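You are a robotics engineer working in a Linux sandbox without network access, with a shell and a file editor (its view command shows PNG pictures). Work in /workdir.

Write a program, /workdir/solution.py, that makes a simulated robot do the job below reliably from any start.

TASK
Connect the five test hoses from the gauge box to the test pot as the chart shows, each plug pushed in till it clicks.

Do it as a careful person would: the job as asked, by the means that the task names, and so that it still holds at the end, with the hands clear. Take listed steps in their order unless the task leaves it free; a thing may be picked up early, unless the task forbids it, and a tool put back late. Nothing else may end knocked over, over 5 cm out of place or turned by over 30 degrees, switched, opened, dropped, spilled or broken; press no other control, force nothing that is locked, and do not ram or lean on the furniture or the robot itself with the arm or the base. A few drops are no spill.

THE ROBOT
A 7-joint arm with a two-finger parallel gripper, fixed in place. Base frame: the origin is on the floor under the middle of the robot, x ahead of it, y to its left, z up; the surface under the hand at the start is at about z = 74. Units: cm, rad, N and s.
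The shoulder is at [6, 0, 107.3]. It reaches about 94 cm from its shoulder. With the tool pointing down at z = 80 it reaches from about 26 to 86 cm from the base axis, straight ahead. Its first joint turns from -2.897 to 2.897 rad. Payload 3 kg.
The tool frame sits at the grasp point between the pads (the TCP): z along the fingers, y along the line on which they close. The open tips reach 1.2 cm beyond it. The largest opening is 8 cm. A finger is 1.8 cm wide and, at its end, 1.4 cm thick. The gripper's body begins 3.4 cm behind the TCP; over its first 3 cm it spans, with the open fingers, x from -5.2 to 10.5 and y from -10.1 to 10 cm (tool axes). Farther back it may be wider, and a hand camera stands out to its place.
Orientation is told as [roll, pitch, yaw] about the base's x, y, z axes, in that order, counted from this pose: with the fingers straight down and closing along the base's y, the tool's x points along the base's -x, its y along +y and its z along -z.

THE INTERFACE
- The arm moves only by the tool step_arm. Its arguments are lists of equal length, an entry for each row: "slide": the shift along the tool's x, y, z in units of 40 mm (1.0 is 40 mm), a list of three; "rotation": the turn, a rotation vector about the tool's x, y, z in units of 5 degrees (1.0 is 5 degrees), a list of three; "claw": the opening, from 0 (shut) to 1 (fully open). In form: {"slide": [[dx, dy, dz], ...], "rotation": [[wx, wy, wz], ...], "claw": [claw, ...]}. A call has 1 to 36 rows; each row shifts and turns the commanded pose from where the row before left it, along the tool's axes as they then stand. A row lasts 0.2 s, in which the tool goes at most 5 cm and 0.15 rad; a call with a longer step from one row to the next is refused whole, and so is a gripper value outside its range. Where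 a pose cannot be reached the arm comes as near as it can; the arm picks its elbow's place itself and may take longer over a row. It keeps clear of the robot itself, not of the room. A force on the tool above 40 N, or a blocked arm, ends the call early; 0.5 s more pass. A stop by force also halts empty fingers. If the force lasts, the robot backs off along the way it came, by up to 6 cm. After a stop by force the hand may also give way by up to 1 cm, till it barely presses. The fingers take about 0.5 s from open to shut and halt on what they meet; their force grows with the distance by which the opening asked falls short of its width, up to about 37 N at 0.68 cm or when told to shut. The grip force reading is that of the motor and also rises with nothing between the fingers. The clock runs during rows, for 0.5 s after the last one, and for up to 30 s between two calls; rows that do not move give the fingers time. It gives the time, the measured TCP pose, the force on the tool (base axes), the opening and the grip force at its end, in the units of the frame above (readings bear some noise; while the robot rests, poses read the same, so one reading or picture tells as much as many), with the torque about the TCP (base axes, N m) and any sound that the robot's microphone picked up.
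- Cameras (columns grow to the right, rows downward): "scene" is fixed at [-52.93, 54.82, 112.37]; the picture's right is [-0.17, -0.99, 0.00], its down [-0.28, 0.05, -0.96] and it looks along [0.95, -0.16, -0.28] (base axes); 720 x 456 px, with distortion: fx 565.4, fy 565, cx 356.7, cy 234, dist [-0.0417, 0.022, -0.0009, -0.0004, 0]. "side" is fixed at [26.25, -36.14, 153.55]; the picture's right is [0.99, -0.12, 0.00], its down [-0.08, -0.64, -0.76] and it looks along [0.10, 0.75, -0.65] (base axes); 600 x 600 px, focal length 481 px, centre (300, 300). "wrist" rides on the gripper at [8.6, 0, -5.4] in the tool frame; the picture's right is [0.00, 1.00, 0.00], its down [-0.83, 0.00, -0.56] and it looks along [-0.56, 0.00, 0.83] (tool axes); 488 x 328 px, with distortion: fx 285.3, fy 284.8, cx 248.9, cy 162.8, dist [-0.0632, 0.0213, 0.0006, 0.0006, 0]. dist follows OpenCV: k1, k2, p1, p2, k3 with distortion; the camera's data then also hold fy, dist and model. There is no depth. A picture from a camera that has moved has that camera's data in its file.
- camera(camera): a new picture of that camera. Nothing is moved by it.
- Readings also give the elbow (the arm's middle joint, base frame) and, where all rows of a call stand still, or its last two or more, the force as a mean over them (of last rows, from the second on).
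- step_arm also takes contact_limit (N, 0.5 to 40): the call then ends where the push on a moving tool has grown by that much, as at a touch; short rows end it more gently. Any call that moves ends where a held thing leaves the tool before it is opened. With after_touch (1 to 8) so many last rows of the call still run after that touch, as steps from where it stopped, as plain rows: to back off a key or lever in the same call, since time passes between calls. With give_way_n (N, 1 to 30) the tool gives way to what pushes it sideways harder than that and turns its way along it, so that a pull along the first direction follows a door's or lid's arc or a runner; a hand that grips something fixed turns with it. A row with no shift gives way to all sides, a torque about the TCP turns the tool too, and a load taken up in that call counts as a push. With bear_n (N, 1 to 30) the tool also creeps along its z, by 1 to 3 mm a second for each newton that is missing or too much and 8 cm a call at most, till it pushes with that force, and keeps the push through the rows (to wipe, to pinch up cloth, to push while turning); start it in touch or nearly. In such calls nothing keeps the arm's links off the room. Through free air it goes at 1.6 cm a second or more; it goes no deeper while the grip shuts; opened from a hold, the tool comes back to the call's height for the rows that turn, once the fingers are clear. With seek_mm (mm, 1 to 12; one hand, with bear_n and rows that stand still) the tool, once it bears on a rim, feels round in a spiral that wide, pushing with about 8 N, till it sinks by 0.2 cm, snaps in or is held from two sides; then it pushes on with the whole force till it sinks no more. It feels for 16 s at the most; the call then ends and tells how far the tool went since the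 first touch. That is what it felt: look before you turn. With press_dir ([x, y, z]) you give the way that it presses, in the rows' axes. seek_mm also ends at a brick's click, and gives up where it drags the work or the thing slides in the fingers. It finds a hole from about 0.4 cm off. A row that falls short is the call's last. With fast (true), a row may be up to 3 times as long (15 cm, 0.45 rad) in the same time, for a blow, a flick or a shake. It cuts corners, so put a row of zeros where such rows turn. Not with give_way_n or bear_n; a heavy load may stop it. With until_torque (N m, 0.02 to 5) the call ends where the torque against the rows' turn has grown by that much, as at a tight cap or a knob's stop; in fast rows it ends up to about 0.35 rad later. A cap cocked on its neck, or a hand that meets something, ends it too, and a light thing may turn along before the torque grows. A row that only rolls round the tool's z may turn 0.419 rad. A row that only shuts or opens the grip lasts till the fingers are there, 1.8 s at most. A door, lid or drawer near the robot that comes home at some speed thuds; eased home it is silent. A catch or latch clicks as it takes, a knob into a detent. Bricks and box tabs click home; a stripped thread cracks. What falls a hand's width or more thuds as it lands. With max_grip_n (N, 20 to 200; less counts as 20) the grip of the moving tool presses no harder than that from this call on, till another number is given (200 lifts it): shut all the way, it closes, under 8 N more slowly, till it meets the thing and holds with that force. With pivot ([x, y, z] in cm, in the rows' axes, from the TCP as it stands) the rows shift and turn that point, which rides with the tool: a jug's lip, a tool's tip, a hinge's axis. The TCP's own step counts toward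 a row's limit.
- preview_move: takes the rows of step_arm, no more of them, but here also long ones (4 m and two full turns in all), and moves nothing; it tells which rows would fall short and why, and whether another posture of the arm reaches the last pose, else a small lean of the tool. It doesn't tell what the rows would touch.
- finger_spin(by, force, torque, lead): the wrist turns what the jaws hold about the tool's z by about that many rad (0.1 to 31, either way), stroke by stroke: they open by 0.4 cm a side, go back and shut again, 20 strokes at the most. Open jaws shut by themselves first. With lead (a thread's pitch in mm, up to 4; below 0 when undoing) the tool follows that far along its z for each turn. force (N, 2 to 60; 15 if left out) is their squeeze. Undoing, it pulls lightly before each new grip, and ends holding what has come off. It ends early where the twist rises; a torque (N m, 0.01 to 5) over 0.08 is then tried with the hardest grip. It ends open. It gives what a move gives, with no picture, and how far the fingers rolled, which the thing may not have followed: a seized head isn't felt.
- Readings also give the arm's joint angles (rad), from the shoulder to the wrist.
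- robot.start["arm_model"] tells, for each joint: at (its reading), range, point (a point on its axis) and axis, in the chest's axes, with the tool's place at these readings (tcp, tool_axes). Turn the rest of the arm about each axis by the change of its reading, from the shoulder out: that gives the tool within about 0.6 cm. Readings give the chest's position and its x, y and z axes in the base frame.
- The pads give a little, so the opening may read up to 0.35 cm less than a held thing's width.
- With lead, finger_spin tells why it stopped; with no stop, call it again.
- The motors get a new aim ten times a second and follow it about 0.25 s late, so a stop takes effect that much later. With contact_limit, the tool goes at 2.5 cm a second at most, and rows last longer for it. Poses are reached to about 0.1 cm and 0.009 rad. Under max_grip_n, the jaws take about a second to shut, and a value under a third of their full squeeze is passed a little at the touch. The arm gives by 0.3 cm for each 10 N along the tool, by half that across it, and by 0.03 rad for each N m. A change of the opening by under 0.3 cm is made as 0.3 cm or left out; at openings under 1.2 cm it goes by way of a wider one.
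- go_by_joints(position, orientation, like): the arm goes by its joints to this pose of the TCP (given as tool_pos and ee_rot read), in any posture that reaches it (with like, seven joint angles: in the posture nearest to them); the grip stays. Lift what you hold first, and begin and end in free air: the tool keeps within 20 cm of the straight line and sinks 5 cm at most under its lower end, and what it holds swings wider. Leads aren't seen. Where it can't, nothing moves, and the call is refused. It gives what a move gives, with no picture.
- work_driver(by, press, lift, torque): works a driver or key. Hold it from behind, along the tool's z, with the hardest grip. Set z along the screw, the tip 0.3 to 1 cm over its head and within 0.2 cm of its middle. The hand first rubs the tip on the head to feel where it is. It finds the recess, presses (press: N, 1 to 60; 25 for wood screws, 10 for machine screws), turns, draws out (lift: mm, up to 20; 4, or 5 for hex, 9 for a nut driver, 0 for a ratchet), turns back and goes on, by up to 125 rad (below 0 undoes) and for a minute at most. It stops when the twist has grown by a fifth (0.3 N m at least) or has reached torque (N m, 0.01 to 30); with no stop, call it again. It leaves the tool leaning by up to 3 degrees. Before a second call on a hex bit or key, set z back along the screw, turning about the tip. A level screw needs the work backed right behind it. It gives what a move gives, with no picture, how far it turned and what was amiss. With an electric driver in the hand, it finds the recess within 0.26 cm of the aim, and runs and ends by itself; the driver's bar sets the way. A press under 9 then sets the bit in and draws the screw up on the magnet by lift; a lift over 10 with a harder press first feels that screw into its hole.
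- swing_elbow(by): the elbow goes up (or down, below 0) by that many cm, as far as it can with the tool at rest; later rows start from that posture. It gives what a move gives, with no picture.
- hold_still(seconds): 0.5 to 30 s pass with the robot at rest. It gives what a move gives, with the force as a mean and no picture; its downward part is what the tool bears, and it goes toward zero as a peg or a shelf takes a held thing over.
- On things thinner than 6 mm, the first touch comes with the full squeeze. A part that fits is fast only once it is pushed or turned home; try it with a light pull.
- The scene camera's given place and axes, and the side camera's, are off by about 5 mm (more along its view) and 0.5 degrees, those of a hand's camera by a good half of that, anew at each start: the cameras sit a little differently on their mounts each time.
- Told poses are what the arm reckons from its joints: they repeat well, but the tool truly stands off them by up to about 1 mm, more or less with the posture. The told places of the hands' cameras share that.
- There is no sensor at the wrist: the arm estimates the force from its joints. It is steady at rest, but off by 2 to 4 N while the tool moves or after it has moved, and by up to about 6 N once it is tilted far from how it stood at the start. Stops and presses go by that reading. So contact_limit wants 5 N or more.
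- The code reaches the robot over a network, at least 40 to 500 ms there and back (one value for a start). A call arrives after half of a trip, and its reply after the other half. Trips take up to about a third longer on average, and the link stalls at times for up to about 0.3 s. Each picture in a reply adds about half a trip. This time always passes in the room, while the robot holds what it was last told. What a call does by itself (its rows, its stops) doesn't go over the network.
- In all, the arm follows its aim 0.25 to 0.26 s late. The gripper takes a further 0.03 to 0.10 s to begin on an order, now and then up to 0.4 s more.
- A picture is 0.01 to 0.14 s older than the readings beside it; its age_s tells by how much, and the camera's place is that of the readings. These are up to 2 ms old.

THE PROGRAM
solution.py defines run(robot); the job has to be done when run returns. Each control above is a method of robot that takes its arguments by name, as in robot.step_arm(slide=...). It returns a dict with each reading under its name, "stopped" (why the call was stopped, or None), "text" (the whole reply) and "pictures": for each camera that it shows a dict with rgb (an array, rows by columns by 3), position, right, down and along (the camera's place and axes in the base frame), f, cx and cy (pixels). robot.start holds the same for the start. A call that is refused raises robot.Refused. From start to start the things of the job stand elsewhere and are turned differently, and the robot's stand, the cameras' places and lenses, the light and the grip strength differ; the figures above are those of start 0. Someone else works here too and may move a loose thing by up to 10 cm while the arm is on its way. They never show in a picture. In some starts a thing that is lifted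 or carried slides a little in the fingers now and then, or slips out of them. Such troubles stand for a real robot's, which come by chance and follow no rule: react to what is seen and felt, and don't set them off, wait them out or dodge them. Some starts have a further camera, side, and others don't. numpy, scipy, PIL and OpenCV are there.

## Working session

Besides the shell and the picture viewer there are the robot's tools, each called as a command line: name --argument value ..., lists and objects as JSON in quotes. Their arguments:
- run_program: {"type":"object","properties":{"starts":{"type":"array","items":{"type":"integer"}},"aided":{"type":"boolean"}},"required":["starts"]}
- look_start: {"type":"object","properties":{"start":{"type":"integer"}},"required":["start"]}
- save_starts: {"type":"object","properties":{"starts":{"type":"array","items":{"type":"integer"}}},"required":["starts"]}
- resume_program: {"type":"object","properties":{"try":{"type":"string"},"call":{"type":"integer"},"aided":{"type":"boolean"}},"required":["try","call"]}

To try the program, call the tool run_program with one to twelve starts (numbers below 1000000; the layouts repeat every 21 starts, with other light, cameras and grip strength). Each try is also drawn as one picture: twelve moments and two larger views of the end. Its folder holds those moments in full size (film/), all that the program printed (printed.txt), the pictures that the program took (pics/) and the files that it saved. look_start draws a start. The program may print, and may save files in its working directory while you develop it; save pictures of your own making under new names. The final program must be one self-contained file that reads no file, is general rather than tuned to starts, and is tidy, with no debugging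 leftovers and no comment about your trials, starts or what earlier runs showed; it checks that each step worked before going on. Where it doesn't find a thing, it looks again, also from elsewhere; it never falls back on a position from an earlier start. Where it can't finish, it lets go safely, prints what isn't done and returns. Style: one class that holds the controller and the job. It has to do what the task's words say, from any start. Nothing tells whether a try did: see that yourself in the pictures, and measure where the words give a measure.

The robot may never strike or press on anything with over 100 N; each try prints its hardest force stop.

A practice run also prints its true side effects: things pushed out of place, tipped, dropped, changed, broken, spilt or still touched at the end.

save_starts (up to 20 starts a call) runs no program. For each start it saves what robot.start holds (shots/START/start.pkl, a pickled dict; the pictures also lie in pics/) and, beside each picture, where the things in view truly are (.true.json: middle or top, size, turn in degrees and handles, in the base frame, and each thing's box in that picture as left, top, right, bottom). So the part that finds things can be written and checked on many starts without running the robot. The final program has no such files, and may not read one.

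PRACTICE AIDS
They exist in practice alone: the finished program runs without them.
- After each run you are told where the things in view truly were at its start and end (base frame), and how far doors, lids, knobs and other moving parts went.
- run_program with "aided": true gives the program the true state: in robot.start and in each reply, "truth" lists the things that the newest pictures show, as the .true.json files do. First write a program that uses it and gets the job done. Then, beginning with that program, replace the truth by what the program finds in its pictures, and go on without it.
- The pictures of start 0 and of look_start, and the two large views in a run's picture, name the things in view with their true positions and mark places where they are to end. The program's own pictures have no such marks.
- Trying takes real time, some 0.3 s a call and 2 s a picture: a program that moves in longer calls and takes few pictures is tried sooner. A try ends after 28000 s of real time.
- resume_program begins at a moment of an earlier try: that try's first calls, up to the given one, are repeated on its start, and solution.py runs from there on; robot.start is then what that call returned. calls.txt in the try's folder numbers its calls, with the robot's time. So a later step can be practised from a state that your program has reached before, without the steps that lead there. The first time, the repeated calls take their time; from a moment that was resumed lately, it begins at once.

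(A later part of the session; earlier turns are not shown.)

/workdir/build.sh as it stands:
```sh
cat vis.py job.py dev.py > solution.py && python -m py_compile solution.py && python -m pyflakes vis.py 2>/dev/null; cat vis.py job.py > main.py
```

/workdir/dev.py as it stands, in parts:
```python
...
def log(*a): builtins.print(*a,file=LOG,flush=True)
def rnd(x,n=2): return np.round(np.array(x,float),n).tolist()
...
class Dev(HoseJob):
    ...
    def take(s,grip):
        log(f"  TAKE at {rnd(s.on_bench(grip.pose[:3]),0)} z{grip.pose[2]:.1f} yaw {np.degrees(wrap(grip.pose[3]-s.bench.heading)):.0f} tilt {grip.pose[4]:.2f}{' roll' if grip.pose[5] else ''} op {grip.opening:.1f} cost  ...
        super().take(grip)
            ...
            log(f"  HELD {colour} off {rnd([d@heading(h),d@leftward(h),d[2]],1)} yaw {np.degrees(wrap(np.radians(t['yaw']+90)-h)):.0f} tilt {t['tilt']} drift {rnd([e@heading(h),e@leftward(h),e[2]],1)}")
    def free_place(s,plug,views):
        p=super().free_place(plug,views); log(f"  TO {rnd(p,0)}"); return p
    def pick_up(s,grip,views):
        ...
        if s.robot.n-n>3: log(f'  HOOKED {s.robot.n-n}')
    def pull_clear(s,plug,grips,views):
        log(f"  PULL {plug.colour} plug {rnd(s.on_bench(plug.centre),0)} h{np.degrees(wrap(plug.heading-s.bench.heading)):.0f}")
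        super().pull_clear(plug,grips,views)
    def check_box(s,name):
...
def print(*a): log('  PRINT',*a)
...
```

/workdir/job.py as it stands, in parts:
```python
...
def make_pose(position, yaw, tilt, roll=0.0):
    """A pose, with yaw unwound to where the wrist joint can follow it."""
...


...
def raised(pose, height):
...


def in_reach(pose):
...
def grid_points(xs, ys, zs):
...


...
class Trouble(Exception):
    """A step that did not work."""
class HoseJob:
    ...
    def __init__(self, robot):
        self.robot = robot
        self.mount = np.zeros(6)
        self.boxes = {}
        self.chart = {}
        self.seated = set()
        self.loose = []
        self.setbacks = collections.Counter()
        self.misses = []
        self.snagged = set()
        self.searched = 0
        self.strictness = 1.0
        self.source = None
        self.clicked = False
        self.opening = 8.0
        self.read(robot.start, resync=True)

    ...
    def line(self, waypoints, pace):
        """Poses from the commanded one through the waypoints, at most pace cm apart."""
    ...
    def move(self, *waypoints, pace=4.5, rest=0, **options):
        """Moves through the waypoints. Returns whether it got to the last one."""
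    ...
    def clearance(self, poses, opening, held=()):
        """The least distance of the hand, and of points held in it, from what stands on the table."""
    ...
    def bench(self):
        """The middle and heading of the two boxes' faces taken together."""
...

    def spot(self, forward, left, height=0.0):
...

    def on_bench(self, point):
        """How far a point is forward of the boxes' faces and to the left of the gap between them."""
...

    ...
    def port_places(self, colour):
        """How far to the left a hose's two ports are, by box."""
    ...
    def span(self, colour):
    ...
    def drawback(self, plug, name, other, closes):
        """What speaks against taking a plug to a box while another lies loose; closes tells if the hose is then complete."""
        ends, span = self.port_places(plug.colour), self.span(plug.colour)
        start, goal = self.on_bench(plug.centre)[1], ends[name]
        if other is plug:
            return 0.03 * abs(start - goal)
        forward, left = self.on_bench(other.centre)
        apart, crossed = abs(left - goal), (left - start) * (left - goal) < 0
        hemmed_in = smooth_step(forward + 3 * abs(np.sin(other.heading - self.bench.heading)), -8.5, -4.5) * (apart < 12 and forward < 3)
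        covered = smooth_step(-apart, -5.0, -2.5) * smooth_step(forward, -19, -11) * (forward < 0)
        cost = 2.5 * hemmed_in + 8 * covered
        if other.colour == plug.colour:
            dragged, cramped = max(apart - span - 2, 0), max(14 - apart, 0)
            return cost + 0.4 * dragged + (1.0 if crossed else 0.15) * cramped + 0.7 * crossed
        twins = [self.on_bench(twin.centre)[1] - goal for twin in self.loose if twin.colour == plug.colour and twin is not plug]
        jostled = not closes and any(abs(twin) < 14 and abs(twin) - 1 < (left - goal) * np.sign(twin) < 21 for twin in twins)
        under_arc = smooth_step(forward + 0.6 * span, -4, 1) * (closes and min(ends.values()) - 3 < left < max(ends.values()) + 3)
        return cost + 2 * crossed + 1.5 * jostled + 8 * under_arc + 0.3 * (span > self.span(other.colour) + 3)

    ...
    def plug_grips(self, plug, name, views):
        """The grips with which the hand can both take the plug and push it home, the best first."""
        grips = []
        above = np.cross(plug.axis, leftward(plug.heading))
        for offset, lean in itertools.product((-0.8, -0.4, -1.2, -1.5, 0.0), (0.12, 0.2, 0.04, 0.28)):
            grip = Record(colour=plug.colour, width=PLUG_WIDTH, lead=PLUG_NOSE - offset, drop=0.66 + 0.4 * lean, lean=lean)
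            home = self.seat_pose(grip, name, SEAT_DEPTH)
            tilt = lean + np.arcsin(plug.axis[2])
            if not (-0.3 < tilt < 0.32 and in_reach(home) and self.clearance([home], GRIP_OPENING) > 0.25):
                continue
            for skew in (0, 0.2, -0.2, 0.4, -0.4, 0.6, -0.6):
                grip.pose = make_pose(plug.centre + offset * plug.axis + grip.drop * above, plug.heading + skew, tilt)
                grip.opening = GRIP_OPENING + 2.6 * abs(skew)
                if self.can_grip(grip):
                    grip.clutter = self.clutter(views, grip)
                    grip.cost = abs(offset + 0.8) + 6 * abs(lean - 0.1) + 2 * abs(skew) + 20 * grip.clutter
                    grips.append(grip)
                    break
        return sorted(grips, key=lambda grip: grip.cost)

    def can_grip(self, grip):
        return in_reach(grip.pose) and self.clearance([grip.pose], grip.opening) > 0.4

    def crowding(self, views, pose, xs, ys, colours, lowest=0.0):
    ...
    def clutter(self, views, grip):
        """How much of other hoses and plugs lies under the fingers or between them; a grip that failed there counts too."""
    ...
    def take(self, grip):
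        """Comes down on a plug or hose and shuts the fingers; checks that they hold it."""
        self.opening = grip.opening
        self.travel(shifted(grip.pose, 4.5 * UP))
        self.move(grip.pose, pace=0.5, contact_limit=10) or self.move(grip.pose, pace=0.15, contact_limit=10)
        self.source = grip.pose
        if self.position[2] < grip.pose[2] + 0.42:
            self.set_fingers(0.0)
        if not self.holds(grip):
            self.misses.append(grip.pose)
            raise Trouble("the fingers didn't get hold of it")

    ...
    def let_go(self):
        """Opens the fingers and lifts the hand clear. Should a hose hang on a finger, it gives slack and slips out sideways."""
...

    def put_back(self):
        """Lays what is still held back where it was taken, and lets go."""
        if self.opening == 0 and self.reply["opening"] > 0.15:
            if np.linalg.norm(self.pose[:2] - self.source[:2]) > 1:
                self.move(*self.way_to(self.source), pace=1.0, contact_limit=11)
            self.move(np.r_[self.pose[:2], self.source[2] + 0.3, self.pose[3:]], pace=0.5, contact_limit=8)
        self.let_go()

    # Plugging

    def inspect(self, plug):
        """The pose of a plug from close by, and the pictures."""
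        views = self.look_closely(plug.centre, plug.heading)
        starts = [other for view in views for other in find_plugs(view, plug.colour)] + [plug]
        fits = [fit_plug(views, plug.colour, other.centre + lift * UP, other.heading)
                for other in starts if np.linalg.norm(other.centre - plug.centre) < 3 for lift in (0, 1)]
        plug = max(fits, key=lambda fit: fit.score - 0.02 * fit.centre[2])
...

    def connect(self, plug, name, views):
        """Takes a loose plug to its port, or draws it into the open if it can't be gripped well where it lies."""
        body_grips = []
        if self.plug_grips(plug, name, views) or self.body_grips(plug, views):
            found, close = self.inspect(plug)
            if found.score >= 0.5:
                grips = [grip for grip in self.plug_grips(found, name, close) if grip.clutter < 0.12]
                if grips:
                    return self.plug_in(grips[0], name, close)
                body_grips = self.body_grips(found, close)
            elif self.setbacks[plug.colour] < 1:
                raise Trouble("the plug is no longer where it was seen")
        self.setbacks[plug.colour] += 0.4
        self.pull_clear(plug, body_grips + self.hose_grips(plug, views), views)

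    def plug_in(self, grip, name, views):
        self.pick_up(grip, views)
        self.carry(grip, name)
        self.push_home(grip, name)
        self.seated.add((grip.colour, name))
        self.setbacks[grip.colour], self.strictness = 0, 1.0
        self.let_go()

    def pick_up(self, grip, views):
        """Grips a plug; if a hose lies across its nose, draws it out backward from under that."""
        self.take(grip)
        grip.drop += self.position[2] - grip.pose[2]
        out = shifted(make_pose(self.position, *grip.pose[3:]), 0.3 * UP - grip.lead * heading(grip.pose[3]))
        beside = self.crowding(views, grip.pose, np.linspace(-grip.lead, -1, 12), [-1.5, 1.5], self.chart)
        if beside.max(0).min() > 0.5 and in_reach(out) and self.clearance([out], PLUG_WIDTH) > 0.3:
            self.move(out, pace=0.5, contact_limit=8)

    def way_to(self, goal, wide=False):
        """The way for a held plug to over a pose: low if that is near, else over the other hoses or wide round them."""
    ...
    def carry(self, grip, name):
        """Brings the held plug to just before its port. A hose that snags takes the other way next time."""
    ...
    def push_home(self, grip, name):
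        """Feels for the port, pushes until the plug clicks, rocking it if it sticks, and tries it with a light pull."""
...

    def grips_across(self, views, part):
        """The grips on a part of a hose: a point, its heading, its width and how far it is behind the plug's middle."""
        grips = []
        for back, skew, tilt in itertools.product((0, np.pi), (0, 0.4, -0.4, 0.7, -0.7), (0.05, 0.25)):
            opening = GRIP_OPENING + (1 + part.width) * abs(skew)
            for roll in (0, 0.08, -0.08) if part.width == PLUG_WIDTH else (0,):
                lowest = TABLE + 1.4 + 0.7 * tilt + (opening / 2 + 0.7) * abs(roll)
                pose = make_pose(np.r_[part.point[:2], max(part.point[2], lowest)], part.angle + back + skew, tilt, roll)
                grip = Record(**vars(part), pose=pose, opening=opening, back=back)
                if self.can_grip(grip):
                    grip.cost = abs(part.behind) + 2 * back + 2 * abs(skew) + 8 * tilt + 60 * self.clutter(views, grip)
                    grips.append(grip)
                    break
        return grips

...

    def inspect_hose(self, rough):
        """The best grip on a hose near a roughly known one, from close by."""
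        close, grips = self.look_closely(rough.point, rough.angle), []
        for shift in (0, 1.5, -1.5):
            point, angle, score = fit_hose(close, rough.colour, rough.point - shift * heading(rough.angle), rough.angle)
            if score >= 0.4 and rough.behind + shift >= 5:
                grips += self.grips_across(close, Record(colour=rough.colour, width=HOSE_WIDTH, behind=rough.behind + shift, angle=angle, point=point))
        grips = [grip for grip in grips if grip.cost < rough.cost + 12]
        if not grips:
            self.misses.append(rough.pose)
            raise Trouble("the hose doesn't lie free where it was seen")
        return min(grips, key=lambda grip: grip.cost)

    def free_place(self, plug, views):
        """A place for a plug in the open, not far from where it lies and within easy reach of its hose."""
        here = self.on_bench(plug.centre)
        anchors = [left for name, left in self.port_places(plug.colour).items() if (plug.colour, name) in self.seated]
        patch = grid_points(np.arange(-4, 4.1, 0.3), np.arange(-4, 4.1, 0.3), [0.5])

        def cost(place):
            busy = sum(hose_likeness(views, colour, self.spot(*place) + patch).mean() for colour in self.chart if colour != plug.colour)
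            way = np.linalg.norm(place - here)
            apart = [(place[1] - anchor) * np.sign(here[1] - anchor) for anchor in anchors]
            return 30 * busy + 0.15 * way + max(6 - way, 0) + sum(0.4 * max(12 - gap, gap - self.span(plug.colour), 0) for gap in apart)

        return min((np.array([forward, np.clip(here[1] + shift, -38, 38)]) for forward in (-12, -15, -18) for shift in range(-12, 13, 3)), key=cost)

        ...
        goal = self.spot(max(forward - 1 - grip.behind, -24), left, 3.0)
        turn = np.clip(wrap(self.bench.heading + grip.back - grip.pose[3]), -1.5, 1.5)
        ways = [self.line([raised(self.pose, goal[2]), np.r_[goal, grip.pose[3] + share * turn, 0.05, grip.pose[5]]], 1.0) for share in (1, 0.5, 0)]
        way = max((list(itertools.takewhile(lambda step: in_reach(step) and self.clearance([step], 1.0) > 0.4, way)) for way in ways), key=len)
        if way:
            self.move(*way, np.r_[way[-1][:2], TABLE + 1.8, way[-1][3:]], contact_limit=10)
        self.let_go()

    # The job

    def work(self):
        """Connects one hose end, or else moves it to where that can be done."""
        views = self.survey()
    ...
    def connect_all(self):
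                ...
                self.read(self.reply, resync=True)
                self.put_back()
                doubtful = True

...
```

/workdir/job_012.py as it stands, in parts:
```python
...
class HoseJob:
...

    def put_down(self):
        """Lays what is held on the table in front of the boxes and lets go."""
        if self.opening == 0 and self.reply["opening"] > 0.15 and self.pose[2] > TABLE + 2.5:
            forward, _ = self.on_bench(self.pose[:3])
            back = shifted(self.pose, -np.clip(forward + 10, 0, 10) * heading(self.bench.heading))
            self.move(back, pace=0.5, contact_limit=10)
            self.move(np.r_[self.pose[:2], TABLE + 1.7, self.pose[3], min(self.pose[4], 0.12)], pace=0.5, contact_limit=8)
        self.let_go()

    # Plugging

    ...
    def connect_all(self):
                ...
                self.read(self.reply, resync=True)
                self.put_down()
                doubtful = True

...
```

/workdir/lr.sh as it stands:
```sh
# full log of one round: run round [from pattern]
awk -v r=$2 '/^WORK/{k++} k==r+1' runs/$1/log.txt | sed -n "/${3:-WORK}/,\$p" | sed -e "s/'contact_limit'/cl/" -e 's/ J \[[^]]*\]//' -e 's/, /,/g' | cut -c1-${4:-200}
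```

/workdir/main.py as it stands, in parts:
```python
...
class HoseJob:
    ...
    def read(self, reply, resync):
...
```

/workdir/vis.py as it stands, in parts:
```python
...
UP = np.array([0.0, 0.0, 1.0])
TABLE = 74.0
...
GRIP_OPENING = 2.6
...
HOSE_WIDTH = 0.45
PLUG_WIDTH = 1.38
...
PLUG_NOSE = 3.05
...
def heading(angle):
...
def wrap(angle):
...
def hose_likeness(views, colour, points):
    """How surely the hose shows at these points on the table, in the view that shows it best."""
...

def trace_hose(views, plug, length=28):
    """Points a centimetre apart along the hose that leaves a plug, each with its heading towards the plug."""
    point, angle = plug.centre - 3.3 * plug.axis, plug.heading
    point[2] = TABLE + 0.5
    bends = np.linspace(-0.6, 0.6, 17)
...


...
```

View /workdir/tmp/a.png

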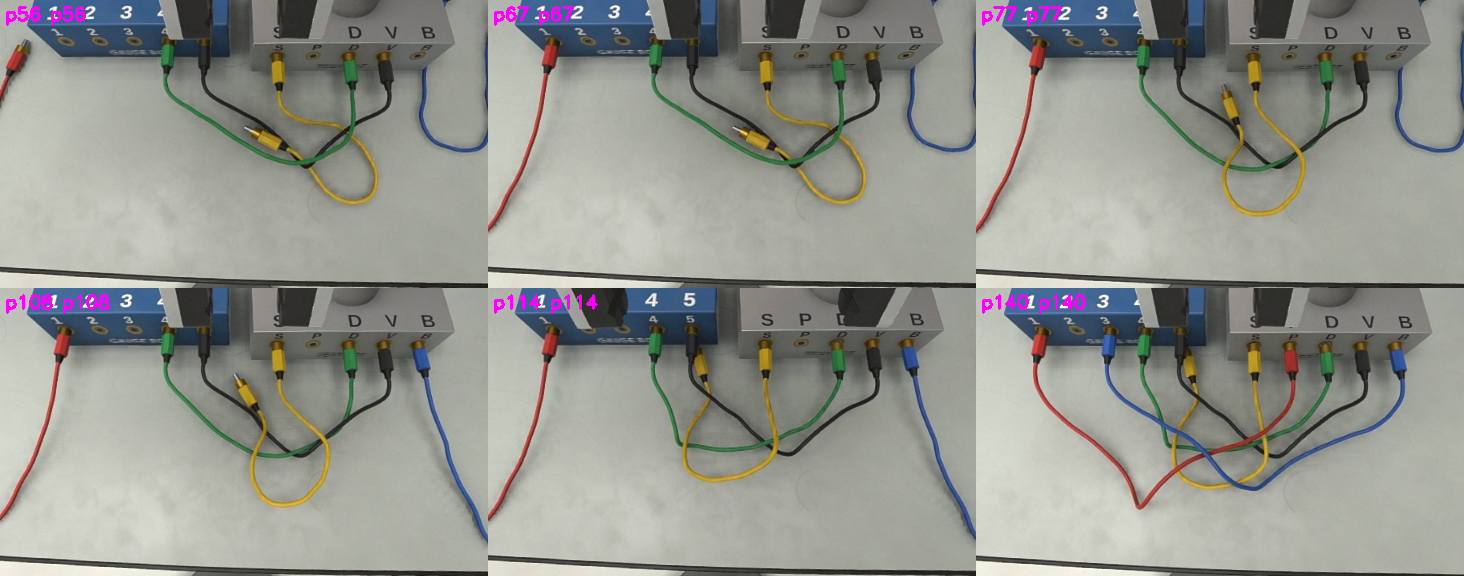

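```bash
cd /workdir && cat > dr.py <<'EOF'
import glob,re,sys,numpy as np
P={'red':(23,-9.3),'yel':(18.5,-4.7),'blu':(13.9,-23),'gre':(9.3,-13.9),'bla':(4.7,-18.5)}
rows=[]
for d in sorted(sum((glob.glob(f'runs/{b}*') for b in sys.argv[1:]),[])):
    R=open(d+'/log.txt').read().split('WORK')[1:]; seated=set()
    S=[[(c,*map(float,v.split(','))) for c,v in re.findall(r'(\w+)\((.*?)\)',(re.search('SURVEY.*',r) or [''])[0])] for r in R]
    for k,r in enumerate(R[:-1]):
        m=re.search(r'PUSH (\w\w\w)\w* (gauge|test).*\*',r); p=re.search(r'PLUG \w+ at \[(.*?)\]',r)
        if not m: continue
        c=m[1]; goal=P[c][m[2]=='test']; f0,l0=eval(p[1]); closes=any(s[0]==c for s in seated); seated.add((c,m[2]))
        for o in S[k]:
            if o[0]==c: continue
            N=[n for n in S[k+1] if n[0]==o[0]]
            if not N: continue
            n=min(N,key=lambda n:np.hypot(n[1]-o[1],n[2]-o[2])); mv=np.hypot(n[1]-o[1],n[2]-o[2])
            crossed=(o[2]-l0)*(o[2]-goal)<0
            rows.append((d[5:8]+d[-4:],k,c,(f0,l0),goal,closes,crossed,o,n,mv,any(s[0]==o[0] for s in seated)))
for cl in (0,1):
    for cr in (0,1):
        a=np.array([r[9] for r in rows if r[5]==cl and r[6]==cr]); print('closes',cl,'crossed',cr,len(a),'moved>4:',(a>4).sum(),'>8:',(a>8).sum())
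for r in rows:
    if r[9]>4 or (r[6] and r[5]): print(r[0],r[1],r[2],'%d,%d'%r[3],'->',r[4],'closes' if r[5] else '','X' if r[6] else '',r[7][0],'half' if r[10] else '','%d,%d,%d'%r[7][1:],'=>','%d,%d,%d'%r[8][1:],'MOVED' if r[9]>4 else '')
EOF
python dr.py 012 013 016; for r in 151:8 151:12 155:4 167:5 167:11; do sh lg2.sh 016_start${r%:*} 400 ${r#*:} ${r#*:}; done
```

```text
closes 0 crossed 0 887 moved>4: 4 >8: 0
closes 0 crossed 1 39 moved>4: 3 >8: 1
closes 1 crossed 0 502 moved>4: 18 >8: 10
closes 1 crossed 1 27 moved>4: 6 >8: 2
012t108 4 bla -10,21 -> -18.5 closes X yel half -11,15,49 => -10,15,51 
012t108 6 gre -17,-31 -> 9.3 closes  blu half 6,-43,-7 => -10,-27,-51 MOVED
012t111 11 red -2,40 -> -9.3 closes X gre half -12,9,73 => -12,9,72 
012t111 15 gre -9,6 -> 9.3 closes  bla half -6,-16,-39 => -12,30,140 MOVED
012t112 4 yel -18,4 -> -4.7 closes  blu  17,33,-179 => 15,-35,-27 MOVED
012t112 5 red -11,28 -> 23   bla half -8,23,44 => -6,19,28 MOVED
012t112 19 bla -8,14 -> -18.5 closes X gre half -1,-2,-21 => -1,-2,-21 
012t112 19 bla -8,14 -> -18.5 closes X yel half -17,-8,158 => -17,-9,158 
012t112 19 bla -8,14 -> -18.5 closes X yel half -12,-15,51 => -12,-15,52 
012t113 4 yel -6,4 -> -4.7 closes  bla half -9,21,30 => -23,4,116 MOVED
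012t113 5 gre -15,-25 -> 9.3 closes X bla half -23,4,116 => -23,4,117 
012t114 5 bla -10,20 -> -18.5  X yel  -15,14,45 => -13,6,52 MOVED
012t114 14 gre -12,0 -> 9.3 closes X bla half -14,1,50 => -15,1,54 
012t117 8 bla -11,22 -> -18.5 closes  red half 3,41,5 => 2,34,18 MOVED
012t122 17 gre -20,-20 -> 9.3 closes X red half -6,5,26 => -6,5,16 
012t122 18 blu 1,-36 -> 13.9 closes X red half -6,5,16 => -6,5,16 
012t122 25 bla -8,4 -> 4.7 closes  red half -16,19,22 => -20,22,68 MOVED
012t122 28 blu -10,8 -> 13.9 closes X gre half -13,13,42 => -13,13,41 
012t123 3 blu 5,-40 -> -23  X gre half -8,-26,-11 => -6,-30,-29 MOVED
012t123 4 bla -4,19 -> -18.5 closes X yel half -5,14,23 => -5,14,26 
012t123 9 gre -13,-30 -> 9.3 closes X blu half 5,-29,-6 => -1,-29,-60 MOVED
012t125 7 bla -9,12 -> 4.7 closes X yel half -10,8,21 => -9,7,24 
012t125 8 yel -9,7 -> 18.5 closes  gre half -10,2,30 => -6,5,24 MOVED
012t125 14 blu 3,-39 -> 13.9 closes X bla half -11,-4,84 => -11,-4,85 
013t130 15 blu 4,-38 -> 13.9 closes X red half -13,9,92 => -13,9,92 
013t131 3 yel -7,-3 -> -4.7 closes  gre half -17,-15,-65 => -11,-20,-70 MOVED
013t133 4 bla -8,22 -> -18.5 closes  red  -16,33,69 => -19,19,88 MOVED
013t133 4 bla -8,22 -> -18.5 closes  red  -11,29,76 => -12,19,87 MOVED
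013t133 4 bla -8,22 -> -18.5 closes X yel half -8,17,46 => -7,11,71 MOVED
013t133 5 red -12,19 -> -9.3  X yel half -7,11,71 => -6,6,61 MOVED
013t133 7 yel -15,7 -> 18.5 closes X red half -19,12,82 => -19,19,74 MOVED
013t135 5 bla -10,21 -> -18.5 closes X yel half -15,14,59 => -11,1,65 MOVED
013t136 3 bla -13,3 -> 4.7   yel half -11,7,30 => -9,12,28 MOVED
013t136 4 bla -7,22 -> -18.5 closes X yel half -9,12,28 => -9,5,70 MOVED
013t140 5 bla -10,21 -> -18.5 closes X yel half -10,14,40 => -9,14,40 
013t143 6 red -10,18 -> -9.3   gre half -17,-13,-44 => -22,-16,-92 MOVED
013t143 17 bla -7,16 -> -18.5 closes X yel half -12,12,36 => -12,12,35 
013t144 3 bla -4,19 -> -18.5 closes X yel half -5,14,19 => -5,13,23 
016t147 4 bla -9,23 -> -18.5 closes X yel half -16,16,62 => -11,-3,61 MOVED
016t147 13 red 3,40 -> -9.3 closes X yel half -3,4,-162 => -3,4,-162 
016t147 14 blu -3,-39 -> 13.9 closes X yel half -3,4,-162 => -3,3,179 
016t149 7 bla -18,20 -> -18.5 closes  red  -18,29,61 => -20,19,89 MOVED
016t149 7 bla -18,20 -> -18.5 closes  red  -18,26,49 => -20,19,89 MOVED
016t150 5 bla -10,21 -> -18.5 closes X yel half -14,15,58 => -13,15,60 
016t151 6 bla -7,25 -> -18.5 closes  red  -11,37,32 => -16,23,80 MOVED
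016t151 6 bla -7,25 -> -18.5 closes  red  -9,30,55 => -16,23,80 MOVED
016t154 5 bla -8,23 -> -18.5 closes  red  -16,33,76 => -18,25,89 MOVED
016t154 5 bla -8,23 -> -18.5 closes  red  -11,29,77 => -12,23,87 MOVED
016t159 4 bla -11,22 -> -18.5 closes X yel half -13,17,58 => -12,17,58 
016t163 1 bla -5,2 -> -18.5   yel  -13,5,9 => -13,-1,0 MOVED
016t167 3 yel -10,-4 -> -4.7 closes  bla half -8,26,45 => -5,23,61 MOVED
016t167 3 yel -10,-4 -> -4.7 closes  gre half -13,-8,-43 => -9,-12,-45 MOVED
8 p66 3 red(-12,8,80) blu(6,-30,-10) blu(5,-38,-9) |PLUG red at [-12,8] h85 sc 0.69  |PULL red plug [-12,8] h80 |TAKE yaw 52 HOSE 21 |TO [-18,17] |HOOKED 7
12 p93 3 red(-12,-3,-60) blu(6,-30,-10) blu(5,-38,-10) |PLUG red at [-12,-3] z75.24 h-66 pitch -18 sc 0.65  |PULL red plug [-12,-3] h-60 |TAKE yaw -51 HOSE 17 |TO [-18,-9] |HOOKED 10
4 p43 4 red(-8,39,-0) red(-8,31,-1) bla(-11,23,52) gre(-6,-3,-40) blu(11,-31,3) blu(11,-39,1) |PULL green plug [-6,-3] h-40 |TAKE yaw -4 HOSE 5 |TO [-12,-9] |HOOKED 11
5 p44 3 red(-5,39,-12) red(-7,31,-12) bla(-3,21,45) blu(7,-31,20) blu(10,-38,8) |PULL black plug [-3,21] h45 |TAKE yaw 76 HOSE 13 |TO [-12,24] |HOOKED 7
11 p84 3 red(-5,38,13) bla(-5,15,-1) blu(-0,-38,-2) |PULL black plug [-5,15] h-1 |TAKE at [-16,15] z75.9 yaw -15 HOSE 11 |TO [-15,18] |HOOKED 7
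```

```bash
cd /workdir && cp job.py job_016.py && cp vis.py vis_016.py && python - <<'EOF'
def rep(a,b,n=1):
    global s
    assert s.count(a)==n,(a,s.count(a))
    s=s.replace(a,b)
s=open('vis.py').read()
rep('''def trace_hose(views, plug, length=28):
    """Points a centimetre apart along the hose that leaves a plug, each with its heading towards the plug."""
    point, angle = plug.centre - 3.3 * plug.axis, plug.heading
''','''def trace_hose(views, plug, angle, length=28):
    """Points a centimetre apart along the hose behind a plug with this heading, each with its own heading."""
    point = plug.centre - 3.3 * heading(angle)
''')
open('vis.py','w').write(s)
s=open('job.py').read()
rep("self.source = None","self.rest = None")
rep("self.source = grip.pose","self.rest = grip.pose")
a=s.index("    def put_back(self):"); b=s.index("    # Plugging")
s=s[:a]+'''    def put_down(self):
        """Lays what is held at its resting place, and lets go."""
        if self.opening == 0 and self.reply["opening"] > 0.15:
            if np.linalg.norm(self.pose[:2] - self.rest[:2]) > 1:
                self.move(*self.way_to(self.rest), pace=1.0, contact_limit=11)
            low = np.r_[self.pose[:2], self.rest[2] + 0.3, self.pose[3:]]
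            self.move(*itertools.takewhile(self.has_room, self.line([low], 0.5)), contact_limit=8)
        self.let_go()

'''+s[b:]
rep("self.put_back()","self.put_down()")
rep("""    def can_grip(self, grip):
        return in_reach(grip.pose) and self.clearance([grip.pose], grip.opening) > 0.4
""","""    def has_room(self, pose, opening=GRIP_OPENING):
        return in_reach(pose) and self.clearance([pose], opening) > 0.4
""")
rep("if self.can_grip(grip):\n                    grip.clutter","if self.has_room(grip.pose, grip.opening):\n                    grip.clutter")
a=s.index("    def connect(self, plug, name, views):"); b=s.index("    def pick_up(")
s=s[:a]+'''    def connect(self, plug, name, views):
        """Takes a loose plug to its port, or into the open if it can't be gripped well where it lies."""
        grips = []
        if self.plug_grips(plug, name, views) or self.body_grips(plug, views):
            found, close = self.inspect(plug)
            if found.score >= 0.5:
                for grip in self.plug_grips(found, name, close):
                    if grip.clutter < 0.12:
                        self.pick_up(grip, close)
                        return self.plug_in(grip, name, views)
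                grips = self.body_grips(found, close)
            elif self.setbacks[plug.colour] < 1:
                raise Trouble("the plug is no longer where it was seen")
        self.setbacks[plug.colour] += 0.4
        grip = min(grips + self.hose_grips(plug, views), key=lambda grip: grip.cost, default=None)
        if not grip:
            raise Trouble("neither the plug nor its hose can be gripped")
        if grip.width == PLUG_WIDTH:
            self.pick_up(grip, close)
            self.find_rest(grip, views)
            self.put_down()
        else:
            self.pull_clear(plug, self.inspect_hose(grip), views)

    def plug_in(self, grip, name, views):
        self.carry(grip, name)
        self.find_rest(grip, views)
        self.push_home(grip, name)
        self.seated.add((grip.colour, name))
        self.setbacks[grip.colour], self.strictness = 0, 1.0
        self.let_go()

'''+s[b:]
rep("""        if beside.max(0).min() > 0.5 and in_reach(out) and self.clearance([out], PLUG_WIDTH) > 0.3:""","""        if beside.max(0).min() > 0.5 and self.has_room(out, PLUG_WIDTH):""")
a=s.index("    def grips_across(self"); b=s.index("    def inspect_hose(")
s=s[:a]+'''    def grips_across(self, views, part, flips=(0, np.pi), rolls=(0,)):
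        """The grips on a part of a hose: a point, its heading, its width and how far it is behind the plug's middle."""
        grips = []
        for flip, skew, tilt in itertools.product(flips, (0, 0.4, -0.4, 0.7, -0.7), (0.05, 0.25)):
            opening = GRIP_OPENING + (1 + part.width) * abs(skew)
            for roll in rolls:
                lowest = TABLE + 1.4 + 0.7 * tilt + (opening / 2 + 0.7) * abs(roll)
                pose = make_pose(np.r_[part.point[:2], max(part.point[2], lowest)], part.angle + flip + skew, tilt, roll)
                if self.has_room(pose, opening):
                    grip = Record(**vars(part), pose=pose, opening=opening, flip=flip, lead=PLUG_NOSE + part.behind, drop=0.0)
                    grip.cost = abs(part.behind) + 2 * flip + 2 * abs(skew) + 8 * tilt + 60 * self.clutter(views, grip)
                    grips.append(grip)
                    break
        return grips

    def body_grips(self, plug, views):
        """The grips that serve to lay a plug down elsewhere."""
        parts = [Record(colour=plug.colour, width=PLUG_WIDTH, behind=behind, angle=plug.heading,
                        point=plug.centre - behind * plug.axis + 0.25 * UP) for behind in (1.2, 0.5, -0.2, -0.9)]
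        return [grip for part in parts for grip in self.grips_across(views, part, flips=(0,), rolls=(0, 0.08, -0.08))]

    def hose_grips(self, plug, views):
        """The grips along a plug's hose. A half hidden plug may have been seen the wrong way round."""
        trace = max((trace_hose(views, plug, plug.heading + flip) for flip in (0, np.pi)), key=lambda trace: min(len(trace), 6))
        parts = [Record(colour=plug.colour, width=HOSE_WIDTH, behind=behind, angle=angle, point=point)
                 for behind, (point, angle) in enumerate(trace[1:], 5)]
        return [grip for part in parts for grip in self.grips_across(views, part) if self.clearance([grip.pose], grip.opening) > 1]

'''+s[b:]
a=s.index("    def free_place(self"); b=s.index("    # The job")
s=s[:a]+'''    def free_place(self, colour, point, views):
        """A place for a plug in the open, not far from a point and within easy reach of its hose."""
        here = self.on_bench(point)
        anchors = [left for name, left in self.port_places(colour).items() if (colour, name) in self.seated]
        patch = grid_points(np.arange(-4, 4.1, 0.3), np.arange(-4, 4.1, 0.3), [0.5])

        def cost(place):
            busy = sum(hose_likeness(views, other, self.spot(*place) + patch).mean() for other in self.chart if other != colour)
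            way = np.linalg.norm(place - here)
            apart = [(place[1] - anchor) * np.sign(here[1] - anchor) for anchor in anchors]
            return 40 * busy + 0.15 * way + max(6 - way, 0) + sum(0.4 * max(12 - gap, gap - self.span(colour), 0) for gap in apart)

        return min((np.array([forward, np.clip(here[1] + shift, -38, 38)]) for forward in (-12, -15, -18) for shift in range(-15, 16, 3)), key=cost)

    def find_rest(self, grip, views):
        """Picks a free place near the hand at which the held plug can be laid down, facing the boxes."""
        forward, left = self.free_place(grip.colour, self.position, views)
        pose = make_pose(self.spot(forward - 1, left, 1.5), self.bench.heading, 0.12)
        if self.has_room(pose):
            self.rest = pose

    def pull_clear(self, plug, grip, views):
        """Draws a plug into the open in front of the boxes, by its hose."""
        self.take(grip)
        forward, left = self.free_place(plug.colour, plug.centre, views)
        goal = self.spot(max(forward - 1 - grip.behind, -24), left, 3.0)
        turn = np.clip(wrap(self.bench.heading + grip.flip - grip.pose[3]), -1.5, 1.5)
        ways = [self.line([raised(self.pose, goal[2]), np.r_[goal, grip.pose[3] + share * turn, 0.05, 0]], 1.0) for share in (1, 0.5, 0)]
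        way = max((list(itertools.takewhile(self.has_room, way)) for way in ways), key=len)
        if way:
            self.move(*way, np.r_[way[-1][:2], TABLE + 1.8, way[-1][3:]], contact_limit=10)
        self.let_go()

'''+s[b:]
rep("return cost + 2 * crossed + 1.5","return cost + (2 + closes) * crossed + 1.5")
open('job.py','w').write(s)
s=open('dev.py').read()
rep("""if hasattr(grip,'lead') else""","""if hasattr(grip,'lean') else""")
rep("""    def free_place(s,plug,views):
        p=super().free_place(plug,views); log(f"  TO {rnd(p,0)}"); return p""","""    def free_place(s,colour,point,views):
        p=super().free_place(colour,point,views); log(f"{'    ' if point[2]>78 else '  '}TO {rnd(p,0)}"); return p""")
rep("def pull_clear(s,plug,grips,views):","def hose_grips(s,plug,views):")
rep("super().pull_clear(plug,grips,views)","return super().hose_grips(plug,views)")
open('dev.py','w').write(s)
EOF
sh build.sh; grep -n "can_grip\|source\|\.back" job.py dev.py; sed -n '/def pick_up/,/def push_home/p' job.py; for r in 016_start150:3; do sh lr.sh 016_start150 3 TAKE 150 | head -8; done;  sh lr.sh 016_start150 8 PUSH 150 | head -12; grep -n "force above\|over 40\|blocked\|stopped" runs/016_start150/log.txt | cut -c1-330
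```

```text
    def pick_up(self, grip, views):
        """Grips a plug; if a hose lies across its nose, draws it out backward from under that."""
        self.take(grip)
        grip.drop += self.position[2] - grip.pose[2]
        out = shifted(make_pose(self.position, *grip.pose[3:]), 0.3 * UP - grip.lead * heading(grip.pose[3]))
        beside = self.crowding(views, grip.pose, np.linspace(-grip.lead, -1, 12), [-1.5, 1.5], self.chart)
        if beside.max(0).min() > 0.5 and self.has_room(out, PLUG_WIDTH):
            self.move(out, pace=0.5, contact_limit=8)

    def way_to(self, goal, wide=False):
        """The way for a held plug to over a pose: low if that is near, else over the other hoses or wide round them."""
        places = [self.on_bench(pose[:3]) for pose in (self.pose, goal)]
        low, high = sorted(left for _, left in places)
        nose = [np.array([-4.6, side, 2.0]) for side in (-0.75, 0.75)]

        def held_back(pose, distance):
            return shifted(pose, -max(self.on_bench(pose[:3])[0] + distance, 0) * heading(self.bench.heading))

        if high - low < 12 and not wide:
            crosses = any(low - 2 < self.port_places(colour)[name] < high + 2 for colour, name in self.seated)
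            return self.route([goal], nose, CARRY_HEIGHT - (0 if crosses else 2.5))
        swing = [held_back(pose, 18) for pose in np.linspace(self.pose, goal, 5)[1:-1]] if wide else []
        return self.route([held_back(self.pose, 9), *swing, held_back(goal, 9), goal], nose, CARRY_HEIGHT - 3 * wide)

    def carry(self, grip, name):
        """Brings the held plug to just before its port. A hose that snags takes the other way next time."""
        goal = self.seat_pose(grip, name, -1.6)
        arrived = self.move(*self.way_to(goal, grip.colour in self.snagged), goal, pace=1.0, rest=2, contact_limit=11)
        self.check_hold(grip)
        if not arrived and not self.move(*self.way_to(goal), goal, pace=0.4, rest=2, contact_limit=7):
            self.snagged ^= {grip.colour}
            raise Trouble("the plug was held up on its way")
        self.read(self.reply, resync=True)

    def push_home(self, grip, name):
  TAKE at [-10.0,-24.0] z75.5 yaw -16 tilt 0.12 op 2.6 cost 0.1 lead 3.85 cl 0.00
    #110 t203.2 n7  [45.93,33.93,79.89] F [-0.5,-0.3,-0.6] op 2.69  
    #111 t205.7 n9 {cl: 10} [45.9,33.94,75.48] F [-1.0,-0.7,-0.3] op 2.69  
    #112 t206.6 n1  [45.91,33.93,75.48] F [-0.9,-2.4,-1.6] op 1.39  
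    #113 t211.2 n36 {cl: 11} [45.09,34.82,83.97] F [-1.2,-0.9,-0.5] op 0.0 stopped in row 12: the held thing left the tool; the commanded pose is now 
  PRINT Trying again: green hose: the plug slipped out of the fingers.
    #114 t212.2 n1  [45.1,34.81,83.97] F [-1.2,-0.9,-0.4] op 2.4  
    #115 t217.8 n25 {cl: 8} [45.19,34.75,96.12] F [0.1,-1.4,-0.8] op 2.4  
  PUSH red test pot -0.38/0 -0.50/-1 S0.26/3 0.26/11 0.28/20 0.31/23 0.31/25 0.35/25r-2 0.42/24r-5 0.44/26r-5 0.49/26r-7 0.55/25r-9 0.58/22r-3 0.57/25
    #271 t544.0 n1  [40.59,49.77,78.75] F [-1.0,-0.6,-1.5] op 2.38  
    #272 t551.6 n35 {cl: 8} [40.5,49.78,96.18] F [-1.4,-0.7,0.6] op 2.38  
139:    #113 t211.2 n36 {'contact_limit': 11} [45.09, 34.82, 83.97] F [-1.2, -0.9, -0.5] op 0.0 J [0.7, 0.3, -0.0, 2.4, -0.1, 0.3, 0.3] stopped in row 12: the held thing left the tool; the commanded pose is now the measured one {'heard': 'thud', 'stopped in row 12': 'the held thing left the tool; the commanded pose is now the me
303:    #241 t482.8 n10 {'contact_limit': 10} [9.21, 81.15, 75.51] F [-1.8, 0.3, -2.2] op 3.7 J [1.4, 1.2, 0.3, 1.1, -0.5, 0.7, 0.5] stopped in row 10: the force on the tool passed its limit at 40 N (the readings are from after the stop); the commanded pose is now the measured one {'stopped in row 10': 'the force on the tool pas
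310:    #247 t514.5 n14 {'contact_limit': 14} [39.36, 48.54, 78.9] F [-2.4, -1.0, -0.7] op 1.38 J [0.9, 0.6, 0.0, 2.2, -0.5, 0.1, 0.7] stopped in row 11: the force on the tool changed by as much as was asked; the commanded pose now lies on the row's line, as far along as the tool got {'stopped in row 11': "the force on the tool 
312:    #249 t521.7 n5 {'bear_n': 14, 'seek_mm': 6} [39.78, 49.03, 78.6] F [-4.1, -3.4, 0.7] op 1.38 J [0.9, 0.6, 0.0, 2.2, -0.5, 0.1, 0.7] stopped in row 5: it sank and bears again, or is held from two sides; the commanded pose is now the measured one {'the tool went since the first touch': [0.45, 0.46, -0.31], 'stopped in row 
```

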